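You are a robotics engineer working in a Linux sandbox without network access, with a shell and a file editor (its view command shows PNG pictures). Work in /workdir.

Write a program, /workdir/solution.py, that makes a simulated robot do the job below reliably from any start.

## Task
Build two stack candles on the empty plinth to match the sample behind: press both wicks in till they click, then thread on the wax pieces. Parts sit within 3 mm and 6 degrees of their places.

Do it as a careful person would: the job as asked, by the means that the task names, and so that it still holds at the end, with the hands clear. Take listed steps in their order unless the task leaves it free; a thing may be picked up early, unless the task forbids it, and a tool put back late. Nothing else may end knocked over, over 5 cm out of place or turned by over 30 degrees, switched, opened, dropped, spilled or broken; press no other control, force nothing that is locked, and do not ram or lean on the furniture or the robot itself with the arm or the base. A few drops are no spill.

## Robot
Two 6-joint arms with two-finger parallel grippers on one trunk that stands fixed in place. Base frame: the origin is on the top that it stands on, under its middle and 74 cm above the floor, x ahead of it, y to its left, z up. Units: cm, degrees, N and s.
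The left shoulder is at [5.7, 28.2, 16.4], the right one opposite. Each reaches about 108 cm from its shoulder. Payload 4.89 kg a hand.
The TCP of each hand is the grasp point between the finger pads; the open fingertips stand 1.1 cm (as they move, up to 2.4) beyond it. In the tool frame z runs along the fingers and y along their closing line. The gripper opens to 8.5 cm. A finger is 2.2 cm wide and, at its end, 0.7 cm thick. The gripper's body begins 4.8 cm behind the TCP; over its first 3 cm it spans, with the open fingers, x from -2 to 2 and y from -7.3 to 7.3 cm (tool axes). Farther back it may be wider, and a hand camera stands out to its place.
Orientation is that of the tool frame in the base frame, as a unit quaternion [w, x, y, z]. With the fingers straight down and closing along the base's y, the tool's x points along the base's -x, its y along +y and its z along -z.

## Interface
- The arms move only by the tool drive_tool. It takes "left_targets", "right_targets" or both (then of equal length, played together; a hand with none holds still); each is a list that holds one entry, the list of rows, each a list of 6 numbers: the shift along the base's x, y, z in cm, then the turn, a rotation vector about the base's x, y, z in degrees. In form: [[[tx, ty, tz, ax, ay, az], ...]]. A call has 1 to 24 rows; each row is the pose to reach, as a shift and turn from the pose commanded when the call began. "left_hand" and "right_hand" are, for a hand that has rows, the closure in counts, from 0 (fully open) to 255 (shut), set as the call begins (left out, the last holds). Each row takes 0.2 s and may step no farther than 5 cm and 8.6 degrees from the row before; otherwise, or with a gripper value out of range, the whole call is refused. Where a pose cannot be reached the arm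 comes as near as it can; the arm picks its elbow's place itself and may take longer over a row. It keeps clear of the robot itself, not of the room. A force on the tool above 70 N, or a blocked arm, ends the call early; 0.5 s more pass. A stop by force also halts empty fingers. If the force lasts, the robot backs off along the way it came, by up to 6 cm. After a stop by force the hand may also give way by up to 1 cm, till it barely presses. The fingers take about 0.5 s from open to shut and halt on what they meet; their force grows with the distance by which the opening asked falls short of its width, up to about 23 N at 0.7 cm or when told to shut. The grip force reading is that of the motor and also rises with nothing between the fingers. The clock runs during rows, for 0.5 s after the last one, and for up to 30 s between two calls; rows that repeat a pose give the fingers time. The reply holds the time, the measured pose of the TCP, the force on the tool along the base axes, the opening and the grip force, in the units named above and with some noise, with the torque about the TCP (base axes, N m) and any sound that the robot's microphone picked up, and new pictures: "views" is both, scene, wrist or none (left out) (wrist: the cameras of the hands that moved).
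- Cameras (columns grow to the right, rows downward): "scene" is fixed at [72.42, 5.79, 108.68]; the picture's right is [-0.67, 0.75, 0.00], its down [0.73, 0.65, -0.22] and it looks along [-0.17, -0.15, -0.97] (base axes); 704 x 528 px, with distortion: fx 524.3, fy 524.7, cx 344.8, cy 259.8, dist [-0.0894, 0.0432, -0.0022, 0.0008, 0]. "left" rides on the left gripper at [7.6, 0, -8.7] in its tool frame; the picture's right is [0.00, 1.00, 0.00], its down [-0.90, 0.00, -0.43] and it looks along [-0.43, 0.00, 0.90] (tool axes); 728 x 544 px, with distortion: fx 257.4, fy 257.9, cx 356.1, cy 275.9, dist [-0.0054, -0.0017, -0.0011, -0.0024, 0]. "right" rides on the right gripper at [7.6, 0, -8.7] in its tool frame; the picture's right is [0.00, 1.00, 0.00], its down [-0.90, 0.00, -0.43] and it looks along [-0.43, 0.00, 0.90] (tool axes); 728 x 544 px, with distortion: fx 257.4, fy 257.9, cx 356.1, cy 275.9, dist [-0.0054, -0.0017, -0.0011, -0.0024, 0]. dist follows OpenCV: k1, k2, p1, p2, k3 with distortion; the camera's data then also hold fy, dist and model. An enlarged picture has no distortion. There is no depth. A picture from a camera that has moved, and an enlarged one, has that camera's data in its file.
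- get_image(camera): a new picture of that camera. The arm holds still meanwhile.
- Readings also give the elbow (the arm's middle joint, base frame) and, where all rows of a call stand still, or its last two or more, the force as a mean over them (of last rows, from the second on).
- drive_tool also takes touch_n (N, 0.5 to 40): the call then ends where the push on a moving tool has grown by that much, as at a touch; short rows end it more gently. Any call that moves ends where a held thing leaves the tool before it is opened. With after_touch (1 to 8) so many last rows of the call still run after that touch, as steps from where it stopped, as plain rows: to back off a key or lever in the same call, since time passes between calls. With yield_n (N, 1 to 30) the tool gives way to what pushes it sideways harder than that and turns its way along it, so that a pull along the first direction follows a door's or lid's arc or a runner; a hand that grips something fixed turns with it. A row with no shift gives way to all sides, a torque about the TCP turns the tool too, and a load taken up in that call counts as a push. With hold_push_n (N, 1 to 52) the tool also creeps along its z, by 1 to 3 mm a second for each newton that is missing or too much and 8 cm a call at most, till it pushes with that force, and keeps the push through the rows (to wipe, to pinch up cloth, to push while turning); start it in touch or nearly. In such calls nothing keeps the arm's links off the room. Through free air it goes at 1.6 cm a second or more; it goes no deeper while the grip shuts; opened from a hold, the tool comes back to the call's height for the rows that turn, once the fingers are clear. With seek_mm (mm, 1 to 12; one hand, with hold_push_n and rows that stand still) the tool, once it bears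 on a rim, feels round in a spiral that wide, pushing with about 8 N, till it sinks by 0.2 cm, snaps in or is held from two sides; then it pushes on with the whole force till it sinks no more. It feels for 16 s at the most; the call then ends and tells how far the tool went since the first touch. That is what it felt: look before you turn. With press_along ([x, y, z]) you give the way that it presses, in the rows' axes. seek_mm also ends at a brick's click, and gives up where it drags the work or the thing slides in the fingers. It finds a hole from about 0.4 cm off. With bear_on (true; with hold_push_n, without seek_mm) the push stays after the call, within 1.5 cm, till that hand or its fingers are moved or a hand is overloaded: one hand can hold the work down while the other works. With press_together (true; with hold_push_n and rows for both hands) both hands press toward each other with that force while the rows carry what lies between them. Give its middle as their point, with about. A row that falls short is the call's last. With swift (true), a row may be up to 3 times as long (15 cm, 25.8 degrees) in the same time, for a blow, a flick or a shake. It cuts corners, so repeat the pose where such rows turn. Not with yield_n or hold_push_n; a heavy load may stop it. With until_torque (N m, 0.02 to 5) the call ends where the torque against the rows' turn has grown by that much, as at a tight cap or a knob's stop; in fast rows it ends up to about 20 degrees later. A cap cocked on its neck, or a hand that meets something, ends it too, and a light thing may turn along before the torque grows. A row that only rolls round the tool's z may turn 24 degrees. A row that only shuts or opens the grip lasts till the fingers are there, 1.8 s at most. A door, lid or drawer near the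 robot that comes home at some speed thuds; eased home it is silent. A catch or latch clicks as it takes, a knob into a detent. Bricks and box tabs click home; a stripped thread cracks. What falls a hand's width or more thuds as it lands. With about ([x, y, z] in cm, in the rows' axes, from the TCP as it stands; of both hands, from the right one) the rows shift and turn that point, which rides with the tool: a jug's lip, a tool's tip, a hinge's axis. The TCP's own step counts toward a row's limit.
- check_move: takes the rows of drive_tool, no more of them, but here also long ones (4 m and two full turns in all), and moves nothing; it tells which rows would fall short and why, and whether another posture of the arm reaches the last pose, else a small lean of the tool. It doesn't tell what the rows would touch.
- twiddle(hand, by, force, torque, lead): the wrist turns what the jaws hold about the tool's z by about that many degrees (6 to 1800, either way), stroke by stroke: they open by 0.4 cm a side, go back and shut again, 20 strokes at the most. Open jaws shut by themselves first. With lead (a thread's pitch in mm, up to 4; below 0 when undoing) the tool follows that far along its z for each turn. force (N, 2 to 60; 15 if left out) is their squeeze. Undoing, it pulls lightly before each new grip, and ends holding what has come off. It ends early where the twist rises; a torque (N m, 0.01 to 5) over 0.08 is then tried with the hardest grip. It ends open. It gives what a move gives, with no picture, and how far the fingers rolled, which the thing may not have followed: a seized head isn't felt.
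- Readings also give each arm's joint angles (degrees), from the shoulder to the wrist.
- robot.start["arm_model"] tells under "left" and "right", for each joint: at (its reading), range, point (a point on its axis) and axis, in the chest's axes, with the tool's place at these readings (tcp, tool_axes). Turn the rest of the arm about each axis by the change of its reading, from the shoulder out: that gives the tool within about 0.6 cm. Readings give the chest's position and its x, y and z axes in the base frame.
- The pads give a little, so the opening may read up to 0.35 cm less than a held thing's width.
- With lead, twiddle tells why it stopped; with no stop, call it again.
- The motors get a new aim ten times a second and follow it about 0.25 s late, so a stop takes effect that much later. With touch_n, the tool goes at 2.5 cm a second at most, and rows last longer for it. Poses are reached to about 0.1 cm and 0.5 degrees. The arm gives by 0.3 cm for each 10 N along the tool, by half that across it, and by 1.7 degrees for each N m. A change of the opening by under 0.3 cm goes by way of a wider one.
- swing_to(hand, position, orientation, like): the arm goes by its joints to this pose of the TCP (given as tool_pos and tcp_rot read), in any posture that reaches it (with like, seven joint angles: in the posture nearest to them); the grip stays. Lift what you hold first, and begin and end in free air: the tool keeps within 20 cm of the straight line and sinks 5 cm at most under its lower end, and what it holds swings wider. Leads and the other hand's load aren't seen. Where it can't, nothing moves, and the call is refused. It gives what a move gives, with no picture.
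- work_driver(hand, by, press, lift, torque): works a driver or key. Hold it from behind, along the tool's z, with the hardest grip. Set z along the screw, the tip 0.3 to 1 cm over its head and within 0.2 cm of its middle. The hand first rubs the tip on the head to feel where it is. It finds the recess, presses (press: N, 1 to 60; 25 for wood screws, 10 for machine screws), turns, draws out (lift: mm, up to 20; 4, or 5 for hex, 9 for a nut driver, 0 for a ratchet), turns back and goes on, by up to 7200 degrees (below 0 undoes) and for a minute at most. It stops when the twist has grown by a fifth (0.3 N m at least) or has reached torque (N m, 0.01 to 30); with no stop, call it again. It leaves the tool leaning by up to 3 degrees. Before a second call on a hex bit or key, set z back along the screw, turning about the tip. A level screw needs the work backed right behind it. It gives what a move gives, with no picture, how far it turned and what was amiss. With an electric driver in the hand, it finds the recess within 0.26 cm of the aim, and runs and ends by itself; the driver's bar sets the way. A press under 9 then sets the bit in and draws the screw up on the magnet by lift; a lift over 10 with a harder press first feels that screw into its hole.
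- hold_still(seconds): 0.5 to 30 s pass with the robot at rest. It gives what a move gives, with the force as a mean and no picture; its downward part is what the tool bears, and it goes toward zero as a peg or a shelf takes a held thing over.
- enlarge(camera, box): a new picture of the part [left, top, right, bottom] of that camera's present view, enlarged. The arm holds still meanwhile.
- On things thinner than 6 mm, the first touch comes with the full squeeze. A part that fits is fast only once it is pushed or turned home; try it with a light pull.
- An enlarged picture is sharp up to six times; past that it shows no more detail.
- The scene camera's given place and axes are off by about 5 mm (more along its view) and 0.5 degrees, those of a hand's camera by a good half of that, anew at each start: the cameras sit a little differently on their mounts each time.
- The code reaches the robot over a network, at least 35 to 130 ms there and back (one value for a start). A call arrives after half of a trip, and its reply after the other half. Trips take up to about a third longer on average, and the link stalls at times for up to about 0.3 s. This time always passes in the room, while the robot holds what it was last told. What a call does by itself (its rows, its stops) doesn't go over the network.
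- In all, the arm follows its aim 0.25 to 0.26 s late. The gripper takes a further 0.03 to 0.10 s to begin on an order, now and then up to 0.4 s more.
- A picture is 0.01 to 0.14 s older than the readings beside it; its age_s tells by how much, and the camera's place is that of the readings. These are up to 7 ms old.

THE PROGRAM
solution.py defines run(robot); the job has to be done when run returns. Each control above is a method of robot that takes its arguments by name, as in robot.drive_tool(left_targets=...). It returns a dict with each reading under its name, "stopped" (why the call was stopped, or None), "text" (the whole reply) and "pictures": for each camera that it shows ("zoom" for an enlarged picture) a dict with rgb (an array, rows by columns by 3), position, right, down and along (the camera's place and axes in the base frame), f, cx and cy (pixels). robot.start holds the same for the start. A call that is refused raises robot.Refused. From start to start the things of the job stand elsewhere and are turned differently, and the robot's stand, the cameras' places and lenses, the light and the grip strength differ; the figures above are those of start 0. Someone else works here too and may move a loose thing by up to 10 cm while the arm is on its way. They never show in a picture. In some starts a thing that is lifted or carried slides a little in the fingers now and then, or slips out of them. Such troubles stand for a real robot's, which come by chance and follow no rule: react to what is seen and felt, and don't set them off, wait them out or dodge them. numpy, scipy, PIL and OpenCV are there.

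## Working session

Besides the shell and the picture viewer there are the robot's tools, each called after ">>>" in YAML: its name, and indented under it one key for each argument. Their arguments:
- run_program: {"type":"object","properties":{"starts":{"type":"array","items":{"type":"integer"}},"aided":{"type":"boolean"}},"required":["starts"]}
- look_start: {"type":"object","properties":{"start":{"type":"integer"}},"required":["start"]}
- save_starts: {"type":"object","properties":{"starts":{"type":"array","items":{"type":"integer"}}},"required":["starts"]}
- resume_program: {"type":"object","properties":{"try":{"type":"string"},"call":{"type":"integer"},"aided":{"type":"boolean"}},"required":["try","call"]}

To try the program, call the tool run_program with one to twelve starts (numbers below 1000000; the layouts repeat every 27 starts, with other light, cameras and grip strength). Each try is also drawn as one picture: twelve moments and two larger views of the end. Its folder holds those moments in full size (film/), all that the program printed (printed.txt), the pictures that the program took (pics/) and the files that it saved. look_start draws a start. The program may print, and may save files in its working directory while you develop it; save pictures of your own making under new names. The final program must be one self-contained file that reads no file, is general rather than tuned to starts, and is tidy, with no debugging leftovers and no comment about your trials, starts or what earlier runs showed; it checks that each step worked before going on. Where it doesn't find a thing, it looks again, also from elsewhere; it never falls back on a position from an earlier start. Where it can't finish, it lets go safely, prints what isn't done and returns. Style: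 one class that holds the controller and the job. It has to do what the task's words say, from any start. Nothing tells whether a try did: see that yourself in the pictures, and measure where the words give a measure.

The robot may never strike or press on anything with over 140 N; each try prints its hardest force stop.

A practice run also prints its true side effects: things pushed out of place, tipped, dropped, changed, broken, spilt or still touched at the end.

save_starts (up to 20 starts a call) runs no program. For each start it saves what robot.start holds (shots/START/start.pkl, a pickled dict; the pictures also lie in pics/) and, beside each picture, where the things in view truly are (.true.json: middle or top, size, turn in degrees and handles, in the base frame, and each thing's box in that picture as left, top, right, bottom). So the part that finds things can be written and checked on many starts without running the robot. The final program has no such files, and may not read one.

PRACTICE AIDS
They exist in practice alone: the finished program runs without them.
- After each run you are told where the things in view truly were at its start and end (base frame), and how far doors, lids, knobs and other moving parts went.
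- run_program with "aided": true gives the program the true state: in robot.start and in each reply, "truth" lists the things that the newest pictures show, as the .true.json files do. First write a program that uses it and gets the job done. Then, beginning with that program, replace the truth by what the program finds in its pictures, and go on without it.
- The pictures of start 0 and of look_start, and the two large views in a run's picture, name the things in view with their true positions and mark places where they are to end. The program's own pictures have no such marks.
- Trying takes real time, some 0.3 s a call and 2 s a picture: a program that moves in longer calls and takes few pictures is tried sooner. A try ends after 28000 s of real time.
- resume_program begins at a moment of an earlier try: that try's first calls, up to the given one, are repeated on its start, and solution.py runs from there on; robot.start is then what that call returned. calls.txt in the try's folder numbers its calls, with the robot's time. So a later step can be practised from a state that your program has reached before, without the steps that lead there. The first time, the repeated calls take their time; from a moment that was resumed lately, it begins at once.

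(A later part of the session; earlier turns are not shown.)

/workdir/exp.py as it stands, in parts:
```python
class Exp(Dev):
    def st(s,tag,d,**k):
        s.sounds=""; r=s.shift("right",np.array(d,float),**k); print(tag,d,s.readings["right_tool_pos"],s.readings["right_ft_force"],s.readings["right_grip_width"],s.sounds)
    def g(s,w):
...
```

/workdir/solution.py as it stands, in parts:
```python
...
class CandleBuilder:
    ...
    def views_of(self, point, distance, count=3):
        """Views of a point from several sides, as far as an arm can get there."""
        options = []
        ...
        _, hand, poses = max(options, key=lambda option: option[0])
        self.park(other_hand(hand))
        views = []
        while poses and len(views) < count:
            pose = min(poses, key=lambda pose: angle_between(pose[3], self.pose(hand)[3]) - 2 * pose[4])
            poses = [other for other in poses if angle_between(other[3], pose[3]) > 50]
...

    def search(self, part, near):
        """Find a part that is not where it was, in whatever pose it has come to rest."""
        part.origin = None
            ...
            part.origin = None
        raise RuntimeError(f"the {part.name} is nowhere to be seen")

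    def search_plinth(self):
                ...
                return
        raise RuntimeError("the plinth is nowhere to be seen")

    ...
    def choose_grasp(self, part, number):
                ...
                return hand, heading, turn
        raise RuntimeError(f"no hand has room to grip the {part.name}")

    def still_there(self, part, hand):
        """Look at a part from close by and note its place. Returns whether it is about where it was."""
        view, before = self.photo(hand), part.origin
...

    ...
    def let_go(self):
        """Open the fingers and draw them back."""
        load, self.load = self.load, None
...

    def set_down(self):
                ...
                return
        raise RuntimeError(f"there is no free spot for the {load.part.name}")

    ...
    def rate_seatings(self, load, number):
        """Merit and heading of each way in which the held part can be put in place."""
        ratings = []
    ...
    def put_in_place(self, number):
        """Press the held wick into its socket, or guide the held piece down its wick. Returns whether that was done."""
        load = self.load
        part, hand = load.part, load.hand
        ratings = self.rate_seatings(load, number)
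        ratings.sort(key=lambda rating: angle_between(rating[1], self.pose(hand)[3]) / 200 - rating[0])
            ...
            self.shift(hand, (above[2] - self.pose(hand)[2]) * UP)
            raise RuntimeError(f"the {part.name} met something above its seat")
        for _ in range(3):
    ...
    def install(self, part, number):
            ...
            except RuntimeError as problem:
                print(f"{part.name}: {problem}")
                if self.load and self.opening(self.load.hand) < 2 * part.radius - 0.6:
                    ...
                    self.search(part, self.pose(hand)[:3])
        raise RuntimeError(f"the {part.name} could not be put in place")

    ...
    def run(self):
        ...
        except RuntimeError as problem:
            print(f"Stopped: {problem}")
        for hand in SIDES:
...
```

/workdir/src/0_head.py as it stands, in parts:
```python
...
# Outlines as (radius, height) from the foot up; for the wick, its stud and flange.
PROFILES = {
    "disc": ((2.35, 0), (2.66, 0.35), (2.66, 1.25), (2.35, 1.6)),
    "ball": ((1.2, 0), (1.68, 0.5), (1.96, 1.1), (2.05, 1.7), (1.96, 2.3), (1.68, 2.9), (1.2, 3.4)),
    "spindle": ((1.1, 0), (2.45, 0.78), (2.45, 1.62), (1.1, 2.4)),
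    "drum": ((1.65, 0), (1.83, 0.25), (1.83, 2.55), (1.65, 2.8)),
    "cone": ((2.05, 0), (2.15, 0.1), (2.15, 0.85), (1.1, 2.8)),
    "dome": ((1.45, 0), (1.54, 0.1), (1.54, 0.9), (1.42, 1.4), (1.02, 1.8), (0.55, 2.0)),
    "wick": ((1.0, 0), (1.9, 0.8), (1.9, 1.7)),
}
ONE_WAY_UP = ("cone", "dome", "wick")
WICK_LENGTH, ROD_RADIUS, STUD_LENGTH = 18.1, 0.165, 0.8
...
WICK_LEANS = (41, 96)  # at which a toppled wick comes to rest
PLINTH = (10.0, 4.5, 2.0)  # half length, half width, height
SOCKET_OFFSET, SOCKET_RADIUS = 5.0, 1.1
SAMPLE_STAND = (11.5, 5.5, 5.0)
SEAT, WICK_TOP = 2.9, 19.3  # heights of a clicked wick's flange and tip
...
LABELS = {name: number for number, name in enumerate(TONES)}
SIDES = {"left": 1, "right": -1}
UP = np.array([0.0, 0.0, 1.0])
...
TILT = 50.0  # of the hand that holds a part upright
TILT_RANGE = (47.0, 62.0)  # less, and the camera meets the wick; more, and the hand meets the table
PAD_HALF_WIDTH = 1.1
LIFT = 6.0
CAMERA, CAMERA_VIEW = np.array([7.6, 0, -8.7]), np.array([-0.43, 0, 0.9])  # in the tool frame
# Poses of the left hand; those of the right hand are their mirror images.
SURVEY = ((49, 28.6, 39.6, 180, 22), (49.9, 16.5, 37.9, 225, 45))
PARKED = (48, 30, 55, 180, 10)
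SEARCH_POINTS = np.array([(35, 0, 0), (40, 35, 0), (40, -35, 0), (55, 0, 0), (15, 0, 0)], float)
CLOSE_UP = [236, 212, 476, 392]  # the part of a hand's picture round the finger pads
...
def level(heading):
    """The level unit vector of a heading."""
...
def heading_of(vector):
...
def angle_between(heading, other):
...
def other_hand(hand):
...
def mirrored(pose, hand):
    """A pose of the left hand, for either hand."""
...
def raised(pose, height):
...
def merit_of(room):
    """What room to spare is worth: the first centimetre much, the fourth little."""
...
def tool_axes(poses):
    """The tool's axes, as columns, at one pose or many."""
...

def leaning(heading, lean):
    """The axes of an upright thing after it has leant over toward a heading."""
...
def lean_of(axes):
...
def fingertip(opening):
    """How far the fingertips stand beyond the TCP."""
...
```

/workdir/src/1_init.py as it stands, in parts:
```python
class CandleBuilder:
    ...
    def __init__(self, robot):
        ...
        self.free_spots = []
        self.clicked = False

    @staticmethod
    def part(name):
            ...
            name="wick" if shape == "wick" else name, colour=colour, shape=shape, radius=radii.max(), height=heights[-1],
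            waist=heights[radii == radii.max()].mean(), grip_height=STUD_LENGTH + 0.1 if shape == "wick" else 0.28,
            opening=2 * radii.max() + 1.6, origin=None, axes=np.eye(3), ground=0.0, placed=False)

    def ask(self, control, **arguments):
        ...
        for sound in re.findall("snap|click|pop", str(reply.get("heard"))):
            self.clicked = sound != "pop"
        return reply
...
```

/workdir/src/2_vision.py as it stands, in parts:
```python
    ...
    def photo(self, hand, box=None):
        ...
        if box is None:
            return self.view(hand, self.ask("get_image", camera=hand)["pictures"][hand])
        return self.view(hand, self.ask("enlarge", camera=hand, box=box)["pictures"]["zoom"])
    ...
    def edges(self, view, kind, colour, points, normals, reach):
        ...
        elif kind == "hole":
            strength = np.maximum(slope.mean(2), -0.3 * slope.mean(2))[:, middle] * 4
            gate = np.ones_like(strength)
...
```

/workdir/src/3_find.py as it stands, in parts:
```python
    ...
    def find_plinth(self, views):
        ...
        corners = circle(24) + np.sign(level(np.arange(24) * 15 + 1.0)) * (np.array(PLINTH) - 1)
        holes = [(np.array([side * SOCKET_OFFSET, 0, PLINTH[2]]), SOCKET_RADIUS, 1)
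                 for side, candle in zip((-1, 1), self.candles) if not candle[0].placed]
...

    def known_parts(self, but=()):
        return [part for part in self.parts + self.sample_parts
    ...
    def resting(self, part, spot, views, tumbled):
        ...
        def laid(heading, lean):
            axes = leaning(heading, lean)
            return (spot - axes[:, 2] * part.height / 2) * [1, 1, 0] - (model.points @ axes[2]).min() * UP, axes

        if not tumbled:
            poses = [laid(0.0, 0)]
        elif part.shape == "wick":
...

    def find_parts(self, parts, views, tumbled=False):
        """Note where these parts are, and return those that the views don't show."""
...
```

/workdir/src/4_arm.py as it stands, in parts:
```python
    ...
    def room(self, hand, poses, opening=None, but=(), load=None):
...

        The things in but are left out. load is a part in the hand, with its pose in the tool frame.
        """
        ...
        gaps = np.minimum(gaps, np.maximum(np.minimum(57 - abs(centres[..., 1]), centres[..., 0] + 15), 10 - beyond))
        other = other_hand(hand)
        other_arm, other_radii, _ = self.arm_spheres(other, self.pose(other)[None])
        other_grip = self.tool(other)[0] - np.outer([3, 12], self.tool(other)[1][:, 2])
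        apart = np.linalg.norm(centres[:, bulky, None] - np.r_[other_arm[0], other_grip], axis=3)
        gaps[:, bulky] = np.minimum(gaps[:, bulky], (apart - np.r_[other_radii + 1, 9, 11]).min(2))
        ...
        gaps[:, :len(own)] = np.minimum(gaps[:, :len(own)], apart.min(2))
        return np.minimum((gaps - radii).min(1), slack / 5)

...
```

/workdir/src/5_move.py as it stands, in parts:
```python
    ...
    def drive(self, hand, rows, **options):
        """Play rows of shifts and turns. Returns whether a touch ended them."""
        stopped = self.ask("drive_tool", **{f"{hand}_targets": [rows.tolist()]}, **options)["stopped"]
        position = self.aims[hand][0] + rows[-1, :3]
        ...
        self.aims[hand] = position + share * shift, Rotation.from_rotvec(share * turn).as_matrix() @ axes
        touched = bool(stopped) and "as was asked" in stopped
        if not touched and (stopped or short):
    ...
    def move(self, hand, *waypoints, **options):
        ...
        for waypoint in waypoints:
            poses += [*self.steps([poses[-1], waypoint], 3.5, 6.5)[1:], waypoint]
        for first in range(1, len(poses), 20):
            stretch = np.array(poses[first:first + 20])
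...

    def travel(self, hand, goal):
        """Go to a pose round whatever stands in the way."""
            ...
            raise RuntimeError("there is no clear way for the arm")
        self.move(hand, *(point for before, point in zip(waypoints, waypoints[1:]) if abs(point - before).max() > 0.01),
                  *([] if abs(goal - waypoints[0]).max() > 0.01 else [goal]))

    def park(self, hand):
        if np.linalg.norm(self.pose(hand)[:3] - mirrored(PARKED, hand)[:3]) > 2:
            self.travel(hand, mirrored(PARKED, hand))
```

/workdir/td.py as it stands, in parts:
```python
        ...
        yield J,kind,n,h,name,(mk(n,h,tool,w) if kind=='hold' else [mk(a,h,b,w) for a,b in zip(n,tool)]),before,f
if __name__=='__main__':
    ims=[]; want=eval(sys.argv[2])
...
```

View /workdir/pics/b.png

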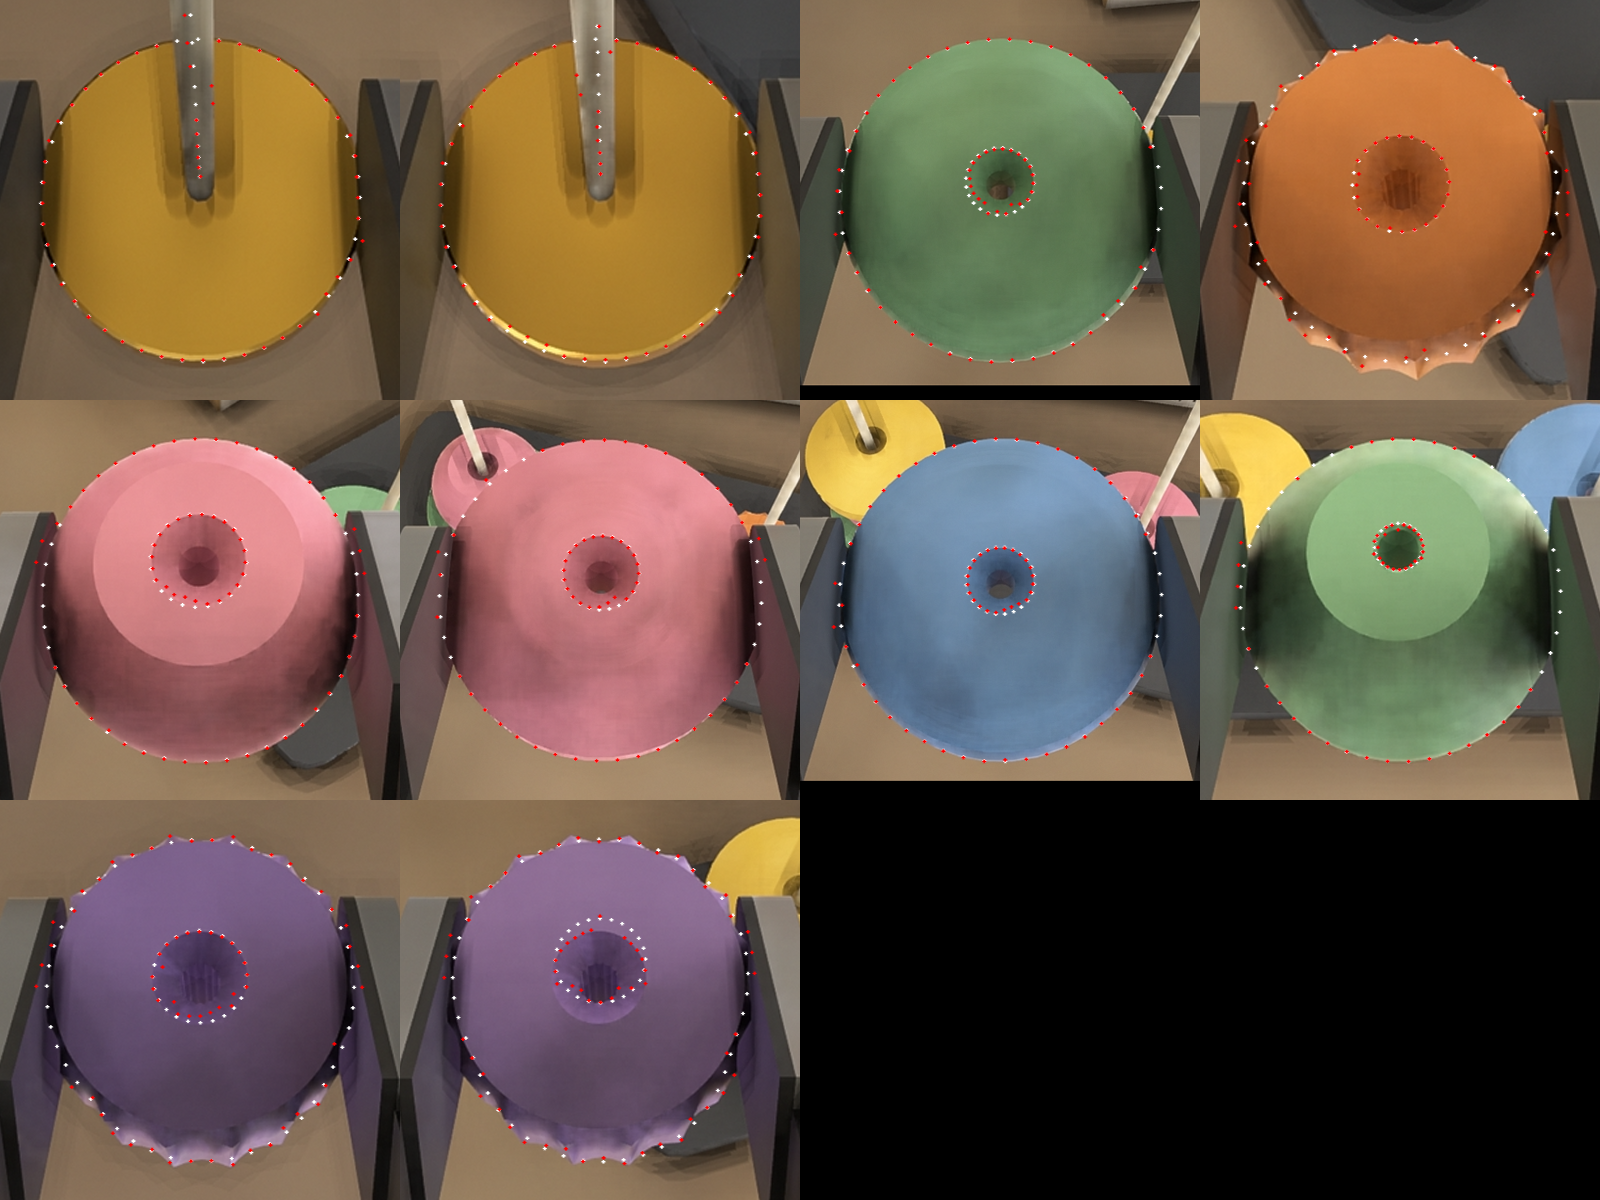

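View /workdir/pics/a.png

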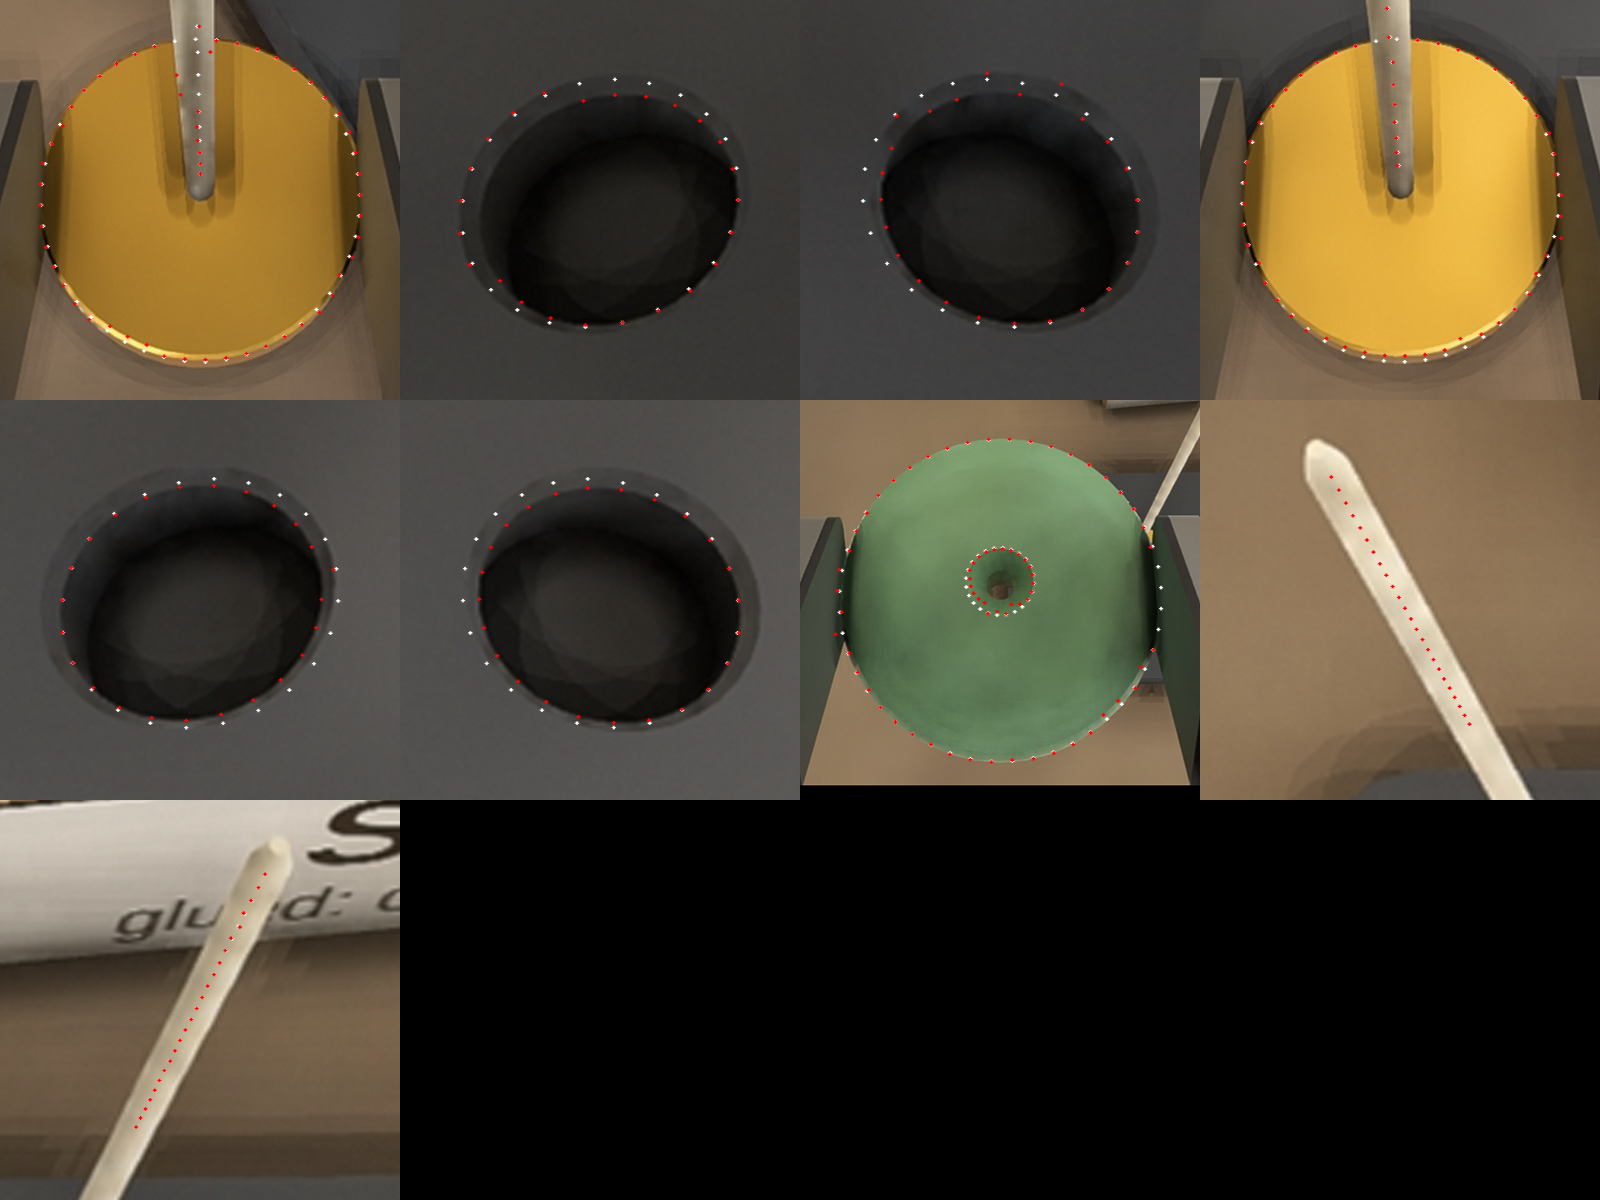

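```bash
cd /workdir && python - <<'E'
s=open('src/0_head.py').read()
a=s.index('PROFILES = {'); b=s.index('ONE_WAY_UP')
s=s[:a]+'''PROFILES = {
    "disc": ((2.42, 0), (2.73, 0.35), (2.73, 1.25), (2.42, 1.6)),
    "ball": ((1.23, 0), (1.72, 0.5), (2.01, 1.1), (2.1, 1.7), (2.01, 2.3), (1.72, 2.9), (1.23, 3.4)),
    "spindle": ((1.15, 0), (2.52, 0.78), (2.52, 1.62), (1.15, 2.4)),
    "drum": ((1.68, 0), (1.81, 0.25), (1.81, 2.55), (1.68, 2.8)),
    "cone": ((2.1, 0), (2.21, 0.1), (2.21, 0.85), (1.1, 2.8)),
    "dome": ((1.48, 0), (1.58, 0.1), (1.58, 0.9), (1.45, 1.4), (1.05, 1.8), (0.55, 2.0)),
    "wick": ((1.0, 0), (1.87, 0.8), (1.87, 1.7)),
}
'''+s[b:]
s=s.replace("SOCKET_OFFSET, SOCKET_RADIUS = 5.0, 1.1","SOCKET_OFFSET, SOCKET_RADIUS, SOCKET_BEVEL = 5.0, 1.03, 0.14")
s=s.replace('''TILT_RANGE = (47.0, 62.0)  # less, and the camera meets the wick; more, and the hand meets the table
''','''SEATING_TILTS = (47.0, 62.0)  # less, and the camera meets the wick; more, and the hand meets the plinth
TABLE_TILTS = (-40.0, 62.0)  # at which hand and camera stay clear of the table
''')
open('src/0_head.py','w').write(s)

s=open('src/1_init.py').read()
s=s.replace("        self.clicked = False\n","        self.clicked = [False, False]\n        self.number = 0  # of the candle being worked on\n")
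s=s.replace("self.clicked = sound != \"pop\"","self.clicked[self.number] = sound != \"pop\"")
s=s.replace('''grip_height=STUD_LENGTH + 0.1 if shape == "wick" else 0.28,
            opening=2 * radii.max() + 1.6, origin=None, axes=np.eye(3), ground=0.0, placed=False)''','''origin=None, axes=np.eye(3), placed=False)''')
open('src/1_init.py','w').write(s)

s=open('src/2_vision.py').read()
s=s.replace("-0.3 * slope.mean(2)","-0.5 * slope.mean(2)")
open('src/2_vision.py','w').write(s)

s=open('src/3_find.py').read()
s=s.replace("[side * SOCKET_OFFSET, 0, PLINTH[2]]), SOCKET_RADIUS, 1)","[side * SOCKET_OFFSET, 0, PLINTH[2] - SOCKET_BEVEL]), SOCKET_RADIUS, 1)")
s=s.replace('''    def known_parts(''','''    def ground(self, point):
        """The height of what a part at this place would rest on."""
        local = (point * [1, 1, 0] - self.plinth.origin) @ self.plinth.axes
        return PLINTH[2] * (prism_gap(local, PLINTH, 1.0) < 0)

    def known_parts(''')
s=s.replace('''            return (spot - axes[:, 2] * part.height / 2) * [1, 1, 0] - (model.points @ axes[2]).min() * UP, axes
''','''            height = self.ground(spot) - (model.points @ axes[2]).min()
            return (spot - axes[:, 2] * part.height / 2) * [1, 1, 0] + height * UP, axes
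''')
a=s.index("        if not tumbled:\n"); b=s.index("    def find_parts(")
s=s[:a]+'''        poses = []
        if tumbled and part.shape == "wick":
            poses = [laid(heading, lean) for heading in np.arange(0.0, 360, 1.5) for lean in WICK_LEANS]
            rods = np.array([origin + model.rod[:, None] * axes[:, 2] for origin, axes in poses])
            streaks = sum(self.sample(view.streaks, self.project(view, rods)[0]).mean(1) for view in views)
            poses = [poses[streaks.argmax()]]
        elif tumbled:
            leans = (30, 60, 90, 120, 170) if part.shape in ONE_WAY_UP else (30, 60, 90)
            poses = [laid(heading, lean) for heading in np.arange(0.0, 360, 45) for lean in leans]
        fits = [self.fit(model, *laid(0.0, 0), views, (1, 1, 0))]
        fits += [self.fit(model, origin, axes, views, (1, 1, 0.1), 15) for origin, axes in poses]
        for fit in fits:
            if part.shape == "wick":
                fit.score = min(fit.outline + 0.15, fit.rod + 0.1)
            else:
                fit.score = max(fit.outline, (fit.outline + fit.hole) / 2)
            if part.shape not in ONE_WAY_UP and lean_of(fit.axes) > 90:
                fit.origin, fit.axes = fit.origin + part.height * fit.axes[:, 2], fit.axes * [1, -1, -1]
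        return max(fits, key=lambda fit: fit.score + 0.1 * fit.hole + 0.08 * (fit is fits[0]))

'''+s[b:]
open('src/3_find.py','w').write(s)

s=open('src/4_arm.py').read()
s=s.replace('''        other = other_hand(hand)
        other_arm, other_radii, _ = self.arm_spheres(other, self.pose(other)[None])
        other_grip = self.tool(other)[0] - np.outer([3, 12], self.tool(other)[1][:, 2])
''','''        parked = mirrored(PARKED, other_hand(hand))
        other_arm, other_radii, _ = self.arm_spheres(other_hand(hand), parked[None])
        other_grip = parked[:3] - np.outer([3, 12], tool_axes(parked)[:, 2])
''')
s=s.replace("The things in but are left out. load is","The other arm is taken to be parked. The things in but are left out.\n        load is")
s=s.replace("        return np.minimum((gaps - radii).min(1), slack / 5)","        self.why = (gaps - radii), slack\n        return np.minimum((gaps - radii).min(1), slack / 5)")
open('src/4_arm.py','w').write(s)

s=open('src/5_move.py').read()
a=s.index("        self.move(hand, *(point for"); b=s.index("    def park(")
s=s[:a]+"        self.park(other_hand(hand))\n        self.move(hand, *waypoints[1:])\n\n"+s[b:]
s=s.replace('''            poses += [*self.steps([poses[-1], waypoint], 3.5, 6.5)[1:], waypoint]
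''','''            if len(poses) == 1 or abs(waypoint - poses[-1]).max() > 0.01:
                poses += [*self.steps([poses[-1], waypoint], 3.5, 6.5)[1:], waypoint]
''')
s=s.replace('''        if np.linalg.norm(self.pose(hand)[:3] - mirrored(PARKED, hand)[:3]) > 2:
            self.travel(hand, mirrored(PARKED, hand))
''','''        if not self.parked(hand):
            self.travel(hand, mirrored(PARKED, hand))

    def parked(self, hand):
        return np.linalg.norm(self.pose(hand)[:3] - mirrored(PARKED, hand)[:3]) < 2
''')
open('src/5_move.py','w').write(s)
E
cat > src/6_job.py <<'E'
    # ---- Looking about ----

    def survey(self):
        """Views of the whole table from both hands, which end parked."""
        views = [self.view(hand, self.readings["pictures"][hand]) for hand in SIDES]
        for hand in SIDES:
            self.shift(hand, max(0, 40 - self.pose(hand)[2]) * UP, 3.5)
        for pose in (*SURVEY, PARKED):
            for hand in SIDES:
                self.move(hand, mirrored(pose, hand))
                views.append(self.photo(hand))
        return views

    def views_of(self, point, distance, count=2):
        """Views of a point from several sides, as far as an arm can get there."""
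        options = []
        for hand in [self.load.hand] if self.load else SIDES:
            poses = np.array([[*point, heading, tilt] for heading in np.arange(0.0, 360, 30) for tilt in (25, 50)])
            poses[:, :3] -= tool_axes(poses) @ (CAMERA + distance * CAMERA_VIEW)
            poses = list(poses[self.room(hand, poses, load=self.load) > 1])
            options.append((len(poses) * (1 if self.parked(hand) else 2), hand, poses))
        _, hand, poses = max(options, key=lambda option: option[0])
        views = []
        while poses and len(views) < count:
            pose = min(poses, key=lambda pose: angle_between(pose[3], self.pose(hand)[3]) - 2 * pose[4])
            poses = [other for other in poses if angle_between(other[3], pose[3]) > 50]
            if self.travel(hand, pose):
                views.append(self.photo(hand))
        return views

    def search(self, part, near):
        """Find a part that is not where it was, in whatever pose it has come to rest."""
        for point in [near * [1, 1, 0], *SEARCH_POINTS]:
            part.origin = None
            views = self.views_of(point, 42)
            if views and not self.find_parts([part], views, tumbled=True):
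                views = self.views_of(part.origin, 24, 3)
                if not views or not self.find_parts([part], views, tumbled=True):
                    return
        part.origin = None
        raise RuntimeError(f"the {part.name} is nowhere to be seen")

    def search_plinth(self):
        for point in [self.plinth.origin] * bool(self.plinth) + list(SEARCH_POINTS):
            views = self.views_of(point, 42)
            if views and self.find_plinth(views):
                return
        raise RuntimeError("the plinth is nowhere to be seen")

    def still_there(self, part, hand):
        """Look at a part from close by and note its place. Returns whether it is about where it was."""
        view, before = self.photo(hand), part.origin
        if lean_of(part.axes) > 1:
            fit = self.fit(self.model_of(part), part.origin, part.axes, [view], (0.5, 0.5, 0.05), 2)
            part.origin, part.axes = fit.origin, fit.axes
            found = fit.outline > 0.35
        else:
            found = not self.find_parts([part], [view])
        if not found:
            self.search(part, before)
        return found and np.linalg.norm(part.origin - before) < 1

    # ---- Gripping ----

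    @staticmethod
    def grasp(part, hand, heading, tilt, ground=0.0, usual=True):
        """A way to grip a part: the pose, the width to grip, and the poses before it.

        The usual way has the pads' lower front corners beside the part's axis, just above its foot.
        Otherwise the pads take a piece by its waist and a wick by the end of its rod.
        """
        wick = part.shape == "wick"
        width = 2 * (ROD_RADIUS if wick and not usual else part.radius)
        if usual:
            height, anchor = STUD_LENGTH + 0.1 if wick else 0.28, (-PAD_HALF_WIDTH, 0, fingertip(width))
        else:
            height, anchor = WICK_LENGTH - 1.8 if wick else part.waist, (0, 0, fingertip(width) - 0.9)
        pose = np.r_[part.origin + height * part.axes[:, 2], heading, tilt]
        axes = tool_axes(pose)
        pose[:3] -= axes @ anchor
        pose[2] = max(pose[2], ground + 0.25 + PAD_HALF_WIDTH * abs(axes[2, 0]) - fingertip(width) * axes[2, 2])
        near = drawn_back(pose)
        high = raised(near, 14 * part.axes[2, 2] * (wick and usual))
        return SimpleNamespace(hand=hand, usual=usual, width=width, opening=width + 1.6, pose=pose, near=near, high=high)

    def grasps(self, part, hand):
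        """The ways to grip a part as it rests, each with a cost for the regrasps that would follow."""
        lean, top = lean_of(part.axes), heading_of(part.axes[:, 2])
        if 10 < lean < 170:
            sides = [(top, lean), (top + 180, -lean)]
        else:
            sides = [(heading, 180 * (lean > 90)) for heading in np.arange(0.0, 360, 15)]
        ground = self.ground(part.origin + part.axes[:, 2] * part.height / 2)
        for heading, lean in sides:
            if TABLE_TILTS[0] - 8 < TILT - lean < TABLE_TILTS[1]:
                yield 0, self.grasp(part, hand, heading, TILT - lean, ground)
            for tilt in np.linspace(*TABLE_TILTS, 6):
                left_over = abs(tilt + lean - np.clip(tilt + lean, *TABLE_TILTS))
                yield 3.5 + left_over / 20, self.grasp(part, hand, heading, tilt, ground, usual=False)

    @staticmethod
    def hold_of(part, grasp, position, axes):
        """A part in the hand, with its pose in the frame of a tool."""
        return SimpleNamespace(part=part, hand=grasp.hand, usual=grasp.usual, width=grasp.width, opening=grasp.opening,
                               origin=(part.origin - position) @ axes, axes=axes.T @ part.axes)

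    def usual_hold(self, part, hand):
        upright = self.part(f"{part.colour} {part.shape}")
        upright.origin = np.zeros(3)
        grasp = self.grasp(upright, hand, 0.0, TILT)
        return self.hold_of(upright, grasp, grasp.pose[:3], tool_axes(grasp.pose))

    @staticmethod
    def carrying(load, point, heading, tilts=SEATING_TILTS):
        """The pose at which the held part has its foot at a point and is as upright as the tilts allow."""
        pose = np.r_[point, heading, np.clip(np.degrees(np.arctan2(load.axes[0, 2], -load.axes[2, 2])), *tilts)]
        pose[:3] -= tool_axes(pose) @ load.origin
        return pose

    def ranked_grasps(self, part):
        """The grasps that have room, both at the part and at its candle, from the best down."""
        options = []
        for hand in SIDES:
            seatings = self.seatings(self.usual_hold(part, hand))
            for cost, grasp in sorted(self.grasps(part, hand), key=lambda option: option[0]):
                if options and -cost < max(merit for merit, _ in options):
                    break
                path = [grasp.high, grasp.near, grasp.pose, raised(grasp.pose, LIFT)]
                if self.arm_spheres(hand, np.array(path))[2].min() > 0:
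                    room = self.room(hand, self.steps(path, 1.5), grasp.opening, [part]).min()
                    onward = [merit - angle_between(grasp.pose[3], heading) / 200 for merit, heading in seatings]
                    cost += angle_between(grasp.pose[3], self.pose(hand)[3]) / 300 + 0.3 * self.parked(hand)
                    if room > 0:
                        options.append((merit_of(room) + max(onward, default=-4) * grasp.usual - cost, grasp))
        return [grasp for _, grasp in sorted(options, key=lambda option: -option[0])]

    def pick(self, part):
        """Grip a part and lift it. If it has been moved, only note where it is now."""
        for grasp in self.ranked_grasps(part):
            if self.travel(grasp.hand, grasp.high, grasp.opening):
                break
        else:
            raise RuntimeError(f"no hand has room to grip the {part.name}")
        hand = grasp.hand
        if not self.still_there(part, hand):
            return
        if grasp.high[2] > grasp.near[2] + 1:
            self.move(hand, grasp.near)
            if not self.still_there(part, hand):
                return
        ground = self.ground(part.origin + part.axes[:, 2] * part.height / 2)
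        grasp = self.grasp(part, hand, *grasp.pose[3:], ground, grasp.usual)
        if not self.move(hand, grasp.near, grasp.pose, touch_n=6):
            self.grip(hand, grasp.width - 1.2)
            if abs(self.opening(hand) - grasp.width) < min(0.5, 0.8 * grasp.width):
                self.load = self.hold_of(part, grasp, *self.tool(hand))
                self.free_spots.append(part.origin * [1, 1, 0])
                part.origin = None
                self.shift(hand, LIFT * UP)
                return
            self.grip(hand, grasp.opening)
        self.move(hand, grasp.near)
        self.search(part, part.origin)

    def holds_well(self, view):
        """Measure how the part sits in the fingers. Returns whether it can be put in place like that."""
        load, (position, axes) = self.load, view.tool
        if not load.usual:
            return False
        model, wick = self.model_of(load.part), load.part.shape == "wick"
        origin, axes = position + axes @ load.origin, axes @ load.axes
        origin = self.fit(self.model(model.points, model.colour), origin, axes, [view], 1.0, 0, (1, 0.5, 0.2)).origin
        fit = self.fit(model, origin, axes, [view], 1.0, 0.7 if wick else 2, (0.12, 0.08, 0.06))
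        turned = self.fit(model, origin, axes, [view], 1.0, 20, (1, 0.6, 0.3, 0.15, 0.08))
        if turned.outline + turned.hole + turned.rod > fit.outline + fit.hole + fit.rod + 0.3:
            fit = turned
        self.hold_fit = fit
        if fit.outline < 0.3:
            return False
        load.origin, load.axes = (fit.origin - position) @ view.tool[1], view.tool[1].T @ fit.axes
        usual = self.usual_hold(load.part, load.hand)
        return np.linalg.norm(load.origin - usual.origin) < 0.8 and lean_of(usual.axes.T @ load.axes) < 6

    def let_go(self):
        """Open the fingers and draw them back."""
        load, self.load = self.load, None
        position, axes = self.tool(load.hand)
        load.part.origin, load.part.axes = position + axes @ load.origin, axes @ load.axes
        self.grip(load.hand, load.opening)
        self.shift(load.hand, -STAND_OFF * axes[:, 2])

    def set_down(self):
        """Stand the held part, as upright as the hand can, where there is most room to grip it anew."""
        load, hand = self.load, self.load.hand
        turned = tool_axes(self.carrying(load, 0 * UP, 0.0, TABLE_TILTS)) @ load.axes
        lowest = (self.model_of(load.part).points @ turned[2]).min()
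        known = [part.origin * [1, 1, 0] for part in self.known_parts() + [self.plinth]] + self.free_spots
        middles, axes, halves, roundings = self.prisms()
        spots = np.array([(one + other) / 2 for count, one in enumerate(known) for other in known[:count + 1]])
        space = prism_gap(np.einsum("spi,pij->spj", spots[:, None] + UP - middles, axes), halves, roundings).min(1)
        merits = np.minimum(space, 12) - np.linalg.norm(spots - WORK_SPOT, axis=1) / 6
        for spot in spots[np.argsort(-merits)[:12]]:
            poses = [self.carrying(load, spot - lowest * UP, heading, TABLE_TILTS) for heading in np.arange(0.0, 360, 30)]
            rooms = [self.room(hand, self.steps([raised(pose, LIFT), pose, drawn_back(pose)]), load.opening, load=load).min()
                     for pose in poses]
            if max(rooms) > 0.3 and self.travel(hand, raised(poses[np.argmax(rooms)], LIFT)):
                self.shift(hand, -(LIFT + 2) * UP, 0.35, touch_n=2)
                self.let_go()
                return
        raise RuntimeError(f"there is no free spot for the {load.part.name}")

    # ---- Building ----

    def seat_of(self, part, number):
        """Where a part's foot belongs in a candle."""
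        names = [other.name for other in self.candles[number]]
        below = self.candles[number][1:names.index(part.name)]
        height = SEAT - part.height if part.shape == "wick" else SEAT + sum(other.height for other in below)
        return self.socket(number) + height * UP

    def seating(self, load, heading, seat):
        """The poses for putting the held part on its seat: two to look from, one above it and one on it."""
        seated = self.carrying(load, seat, heading)
        above = raised(seated, (PLINTH[2] + 1 if load.part.shape == "wick" else WICK_TOP + 1.3) - seat[2])
        looks = [above + np.r_[5 * side * level(heading + 90) - 5.5 * level(heading), 0, 0] for side in (-1, 1)]
        return [*looks, above, seated]

    def seatings(self, load):
        """Merit and heading of each way in which the held part can be put in place."""
        options = []
        aside = [self.plinth] + [part for part in self.candles[self.number] if part.placed or part.name == load.part.name]
        for heading in np.arange(0.0, 360, 15):
            path = self.seating(load, heading, self.seat_of(load.part, self.number))
            if self.arm_spheres(load.hand, np.array(path))[2].min() > 0:
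                room = min(self.room(load.hand, self.steps(path[:3]), load.width, aside, load).min(),
                           self.room(load.hand, self.steps([*path[2:], drawn_back(path[3])]), load.opening, aside).min())
                if room > 0:
                    options.append((merit_of(room), heading))
        return options

    def ranked_seatings(self, load):
        heading = self.pose(load.hand)[3]
        options = sorted(self.seatings(load), key=lambda option: angle_between(option[1], heading) / 200 - option[0])
        return [self.seating(load, heading, self.seat_of(load.part, self.number)) for _, heading in options]

    def measure_seat(self, part, views):
        """The part's seat, from two close views of the socket or the wick's tip; None if they don't show it."""
        if part.shape == "wick":
            model = self.model(holes=[((PLINTH[2] - SOCKET_BEVEL) * UP, SOCKET_RADIUS, 1)])
            fit = self.fit(model, self.socket(self.number), np.eye(3), views, 0.5, 0, (0.7, 0.4, 0.2, 0.1, 0.06))
        else:
            model = self.model(rod=np.linspace(-5, -0.4, 24))
            fit = self.fit(model, self.socket(self.number) + WICK_TOP * UP, np.eye(3), views,
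                           (0.5, 0.5, 0), (0.3, 0.3, 0), (0.8, 0.4, 0.2, 0.1, 0.1))
        self.target_fit = fit
        if max(fit.hole, fit.rod) > 0.4:
            return np.r_[fit.origin[:2], self.seat_of(part, self.number)[2]]
        return None

    def align(self, load, seat):
        """Bring the held part's axis over its seat, though the joints stick a little."""
        lead = load.origin + load.axes[:, 2] * (0 if load.part.shape == "wick" else load.part.height / 2)
        for _ in range(10):
            position, axes = self.tool(load.hand)
            error = (seat - position - axes @ lead) * [1, 1, 0]
            if np.linalg.norm(error) < 0.035:
                break
            self.shift(load.hand, 0.8 * error)

    def press(self, hand):
        """Press the held part down little by little till the wick clicks."""
        for _ in range(16):
            if self.clicked[self.number] or self.readings[f"{hand}_ft_force"][2] > 10:
                break
            self.shift(hand, -0.07 * UP)

    def put_in_place(self):
        """Press the held wick into its socket, or guide the held piece down its wick.

        Returns False if the part has to be gripped anew.
        """
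        load = self.load
        part, hand = load.part, load.hand
        for first, second, _, _ in self.ranked_seatings(load):
            if self.travel(hand, first):
                break
        else:
            return False
        views = [self.photo(hand, CLOSE_UP)]
        self.move(hand, second)
        views.append(self.photo(hand, CLOSE_UP))
        if not self.holds_well(views[1]):
            return False
        seat = self.measure_seat(part, views)
        if seat is None:
            self.search_plinth()
            return True
        above, seated = self.seating(load, first[3], seat)[2:]
        self.move(hand, above)
        self.align(load, seat)
        if not self.shift(hand, (seated[2] + 1.0 - above[2]) * UP, 0.8, touch_n=4):
            self.shift(hand, -1.6 * UP, 0.07, touch_n=2.5)
            self.press(hand)
        if self.pose(hand)[2] > seated[2] + 0.6 or (part.shape == "wick" and not self.clicked[self.number]):
            self.shift(hand, (above[2] - self.pose(hand)[2]) * UP)
            raise RuntimeError(f"the {part.name} met something above its seat")
        self.let_go()
        self.check_seated(part, [self.photo(hand)])
        return True

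    def check_seated(self, part, views):
        """Note whether the views show a part on its seat."""
        seat = self.seat_of(part, self.number)
        face = seat + 0.7 * part.radius * circle(24) + (part.height + part.waist) / 2 * UP
        shares = [self.sample(np.float32(view.label == LABELS[part.colour]), self.project(view, face[None])[0]).mean()
                  for view in views]
        self.seat_share = max(shares, default=0)
        part.placed = max(shares, default=0) > 0.3
        part.origin, part.axes = seat if part.placed else None, np.eye(3)

    def press_again(self, part):
        """Click a wick that has come loose, by gripping and pressing the topmost part of its candle."""
        for hand in sorted(SIDES, key=self.parked):
            load = self.usual_hold(part, hand)
            for *_, seated in self.ranked_seatings(load):
                if self.travel(hand, drawn_back(seated), load.opening):
                    if not self.move(hand, seated, touch_n=6):
                        self.grip(hand, load.width - 1.2)
                        self.press(hand)
                        self.grip(hand, load.opening)
                    self.move(hand, drawn_back(seated))
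                    return

    def install(self, part):
        """Get a part from the table to its place in the candle, going over any step that fails."""
        last_place = self.socket(self.number)
        for _ in range(16):
            try:
                if self.load and self.opening(self.load.hand) < self.load.width - min(0.6, 0.8 * self.load.width):
                    last_place, self.load = self.tool(self.load.hand)[0], None
                    if np.linalg.norm((last_place - self.socket(self.number))[:2]) < 3:
                        self.check_seated(part, self.views_of(self.seat_of(part, self.number), 24))
                if part.placed:
                    return
                if self.load:
                    if not (self.holds_well(self.photo(self.load.hand, CLOSE_UP)) and self.put_in_place()):
                        self.set_down()
                        self.search(part, part.origin)
                elif part.origin is None:
                    self.search(part, last_place)
                else:
                    self.pick(part)
            except RuntimeError as problem:
                print(f"{part.name}: {problem}")
        raise RuntimeError(f"the {part.name} could not be put in place")

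    def build(self):
        views = self.survey()
        self.calibrate(views)
        self.find_sample(views)
        if not self.find_plinth(views):
            self.search_plinth()
        self.find_parts(self.find_parts(self.parts, views), views, tumbled=True)
        steps = [(part, number) for number, candle in enumerate(self.candles) for part in candle]
        for part, self.number in sorted(steps, key=lambda step: self.seat_of(*step)[2]):
            self.install(part)
            for _ in range(4):
                if not self.clicked[self.number]:
                    self.press_again(part)

    def run(self):
        try:
            self.build()
        except RuntimeError as problem:
            print(f"Stopped: {problem}")
        for hand in SIDES:
            self.park(hand)


def run(robot):
    CandleBuilder(robot).run()
E
python - <<'E'
s=open('/workdir/src/0_head.py').read()
s=s.replace("LIFT = 6.0\n","LIFT, STAND_OFF = 6.0, 8.0\n").replace("SEARCH_POINTS =","WORK_SPOT = np.array([48.0, 0, 0])  # both hands reach it easily\nSEARCH_POINTS =")
s=s.replace('''def leaning(''','''def drawn_back(pose):
    return pose - np.r_[STAND_OFF * tool_axes(pose)[:, 2], 0, 0]


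def leaning(''')
open('/workdir/src/0_head.py','w').write(s)
s=open('/workdir/src/5_move.py').read()
a=s.index("    def travel("); b=s.index("    def park(")
s=s[:a]+'''    def travel(self, hand, goal, opening=None):
        """Go to a pose round whatever stands in the way, with the other arm parked. Returns whether there is a way."""
        waypoints = self.route(hand, self.pose(hand), goal, opening, self.load)
        if waypoints:
            self.park(other_hand(hand))
            if opening and abs(self.opening(hand) - opening) > 0.2:
                self.grip(hand, opening)
            self.move(hand, *waypoints[1:])
        return bool(waypoints)

'''+s[b:]
s=s.replace('''        if not self.parked(hand):
            self.travel(hand, mirrored(PARKED, hand))
''','''        if not self.parked(hand):
            waypoints = self.route(hand, self.pose(hand), mirrored(PARKED, hand), load=self.load)
            if not waypoints:
                raise RuntimeError(f"the {hand} arm has no clear way out")
            self.move(hand, *waypoints[1:])
''')
open('/workdir/src/5_move.py','w').write(s)
E
cat > t_plan.py <<'E'
# offline planner test with a kinematic fake robot and true poses
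from tv import *
class Fake(CandleBuilder):
    def ask(s,c,**a):
        h=[k[:-8] for k in a if k.endswith('_targets')][0]; rows=np.array(a[h+'_targets'][0]); s.rows+=len(rows)
        r0=np.r_[np.zeros((1,6)),rows]; d=np.diff(r0,axis=0)
        assert len(rows)<=24 and np.linalg.norm(d[:,:3],axis=1).max()<5 and np.linalg.norm(d[:,3:],axis=1).max()<8.6,d.round(1)
        p,R=s.tool(h); w=None; st=None
        if h+'_hand' in a:
            w=8.5*(1-a[h+'_hand']/255)
            if s.last_grasp and np.linalg.norm(p-s.last_grasp.pose[:3])<1: w=max(w,s.last_grasp.width)
        if a.get('touch_n')==2.5: rows[-1,2]+=.6; s.clicked[s.number]=True; st='as was asked'
        if a.get('touch_n')==2: rows[-1,2]+=2; st='as was asked'
        put(s,h,p+rows[-1,:3],Rotation.from_rotvec(rows[-1,3:],degrees=True).as_matrix()@R,w); return {'stopped':st}
    def photo(s,*a): return None
    def still_there(s,*a): return True
    def holds_well(s,v): return s.load.usual
    def measure_seat(s,p,v): return s.seat_of(p,s.number)
    def check_seated(s,p,v): p.placed=True; p.origin=s.seat_of(p,s.number); p.axes=np.eye(3)
    def search(s,p,near):
        if lean_of(p.axes)<25: p.axes=np.eye(3); p.origin=p.origin*[1,1,0]
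    def grasp(s,*a,**k): s.last_grasp=super().grasp(*a,**k); return s.last_grasp
    def ranked_grasps(s,p):
        r=super().ranked_grasps(p)
        if r: g=r[0]; s.log.append([g.hand[0] if g.usual else g.hand[0].upper(),s.room(g.hand,s.steps([g.high,g.near,g.pose,raised(g.pose,LIFT)],1.5),g.opening,[p]).min(),9])
        else: raise AssertionError('no grasp')
        return r
    def put_in_place(s):
        r=s.seatings(s.load); s.log[-1][2]=-np.log(-max(r)[0]/4) if r else -9; return super().put_in_place()
    def route(s,h,a,b,opening=None,load=None):
        w=super().route(h,a,b,opening,load)
        if w: s.worst=min(s.worst,s.room(h,s.steps(w),opening,load=load).min())
        return w
import os
def world(s):
    f=f'/tmp/world{s}.pkl'
    if not os.path.exists(f):
        J,views,T=load(s); J.calibrate(views); J.find_sample(views); J.find_plinth(views); J.find_parts(J.find_parts(J.parts,views),views,True)
        pickle.dump({k:v for k,v in vars(J).items() if k!='robot'},open(f,'wb'))
    J=Fake(blank().robot); vars(J).update(pickle.load(open(f,'rb'))); J.rows=0; J.log=[]; J.last_grasp=None; J.worst=9
    for h in SIDES: p=mirrored(PARKED,h); put(J,h,p[:3],tool_axes(p)); J.aims[h]=J.tool(h); J.readings[h+'_ft_force']=[0,0,0]
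    return J
if __name__=='__main__':
  for s in eval(sys.argv[1]):
    J=world(s); t0=time.time()
    steps=[(part, number) for number, candle in enumerate(J.candles) for part in candle]
    try:
        for part,J.number in sorted(steps,key=lambda st:J.seat_of(*st)[2]): J.install(part)
        for h in SIDES: J.park(h)
        msg='ok'
    except (RuntimeError,AssertionError) as e: msg=f'FAIL {part.name} {part.origin} {e}'
    print(s-27,msg,''.join(l[0] for l in J.log),'grasp',np.sort([l[1] for l in J.log])[:3].round(1),'seat',np.sort([l[2] for l in J.log])[:3].round(1),'route %.1f'%J.worst,J.rows,'rows %.0fs'%(time.time()-t0),flush=True)
E
rm /tmp/world*.pkl; cat > /tmp/dbg.py <<'E'
import sys; sys.path.insert(0,'/workdir')
from t_plan import *
for s in (30,41,46):
    J=world(s); J.number=0; part=J.candles[0][0]
    print(s,J.plinth.origin.round(1),J.stand.origin)
    for h in SIDES:
        l=J.usual_hold(part,h)
        for hd in (120.,150.,180.,210.,240.):
            path=J.seating(l,hd,J.seat_of(part,0)); r=J.room(h,np.array(path),l.width,[J.plinth,part],l); g,sl=J.why
            print(h,hd,r.round(1),g.argmin(1),sl.round(),len(J.hand_spheres(h)),g.shape)
E
python /tmp/dbg.py
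```

```text
30 [ 31.8 -14.3  -0. ] [ 16.  -15.5   0. ]
left 120.0 [-3.6 -3.6  1.1  1.3] [49 80 23 13] [-18. -18.   5.   7.] 45 (4, 97)
left 150.0 [-0.1 -3.6  3.   1.7] [55  0 45 42] [  7. -18.  21.  23.] 45 (4, 97)
left 180.0 [-0.1 -0.8  2.8  1.3] [47 51 32 13] [36. 22. 35. 34.] 45 (4, 97)
left 210.0 [ 1.2 -0.8  2.7  1.5] [49 47  4 28] [51. 40. 47. 45.] 45 (4, 97)
left 240.0 [ 4.  -0.1  2.   1.4] [19 51  4 32] [33. 50. 44. 44.] 45 (4, 97)
right 120.0 [-0.8  2.8  2.1  1.3] [49 71 23 13] [28. 16. 17. 16.] 45 (4, 97)
right 150.0 [-0.1  1.7  3.   1.7] [55  0 45 42] [44. 34. 32. 32.] 45 (4, 97)
right 180.0 [-0.1 -0.8  2.8  1.3] [47 51 32 13] [56. 49. 43. 42.] 45 (4, 97)
right 210.0 [ 1.2 -0.8  2.7  1.5] [49 47  4 28] [54. 55. 48. 47.] 45 (4, 97)
right 240.0 [ 4.  -0.1  2.   1.4] [19 51  4 32] [55. 54. 46. 46.] 45 (4, 97)
41 [43.2  8.2  0. ] [32.  15.5  0. ]
left 120.0 [-0.8 -0.1  2.6  1. ] [45 49 13 13] [30. 33. 40. 38.] 45 (4, 97)
left 150.0 [-0.8 -0.1  2.3  0.6] [47 47 13 13] [33. 30. 39. 38.] 45 (4, 97)
left 180.0 [0.9 1.  3.  1.8] [19  0 51 13] [42. 35. 45. 43.] 45 (4, 97)
left 210.0 [ 3.8 -0.8  2.3  0.6] [19 51 32 32] [54. 45. 53. 52.] 45 (4, 97)
left 240.0 [ 1.6 -0.8  2.5  1. ] [ 9 45  9 32] [33. 48. 38. 37.] 45 (4, 97)
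right 120.0 [-0.8 -0.1  2.6  1. ] [45 49 13 13] [52. 35. 42. 41.] 45 (4, 97)
right 150.0 [-0.8 -0.1  2.3  0.6] [47 47 13 13] [41. 51. 50. 48.] 45 (4, 97)
right 180.0 [0.9 1.  3.  1.8] [19  0 51 13] [29. 38. 40. 39.] 45 (4, 97)
right 210.0 [ 3.1 -0.8  2.3  0.6] [19 51 32 32] [16. 26. 33. 32.] 45 (4, 97)
right 240.0 [ 1.6 -0.8  2.5  1. ] [ 9 45  9 32] [21. 16. 32. 31.] 45 (4, 97)
46 [37.4  4.5 -0. ] [27.5  2.5  0. ]
left 120.0 [ 4.  -0.4  0.4  0.1] [13 23 28 28] [32. 33. 40. 39.] 45 (4, 97)
left 150.0 [0.9 3.3 1.8 1.8] [55 23 23 23] [36. 32. 42. 40.] 45 (4, 97)
left 180.0 [-0.2  3.5  2.4  1.8] [45 32 45 13] [46. 39. 48. 46.] 45 (4, 97)
left 210.0 [-0.1  3.4  2.4  2.1] [49  0  4 13] [50. 49. 52. 51.] 45 (4, 97)
left 240.0 [1.4 0.3 1.7 1.7] [ 4 53  4  4] [25. 40. 31. 31.] 45 (4, 97)
right 120.0 [ 4.  -0.4  0.4  0.1] [13 23 28 28] [40. 25. 31. 30.] 45 (4, 97)
right 150.0 [0.9 3.3 1.8 1.8] [55 23 23 23] [50. 49. 51. 50.] 45 (4, 97)
right 180.0 [-0.2  3.5  2.4  1.8] [45 32 45 13] [39. 46. 48. 47.] 45 (4, 97)
right 210.0 [-0.1  3.4  2.4  2.1] [49  0  4 13] [33. 37. 43. 41.] 45 (4, 97)
right 240.0 [1.4 0.3 1.7 1.7] [ 4 53  4  4] [34. 33. 41. 40.] 45 (4, 97)
```

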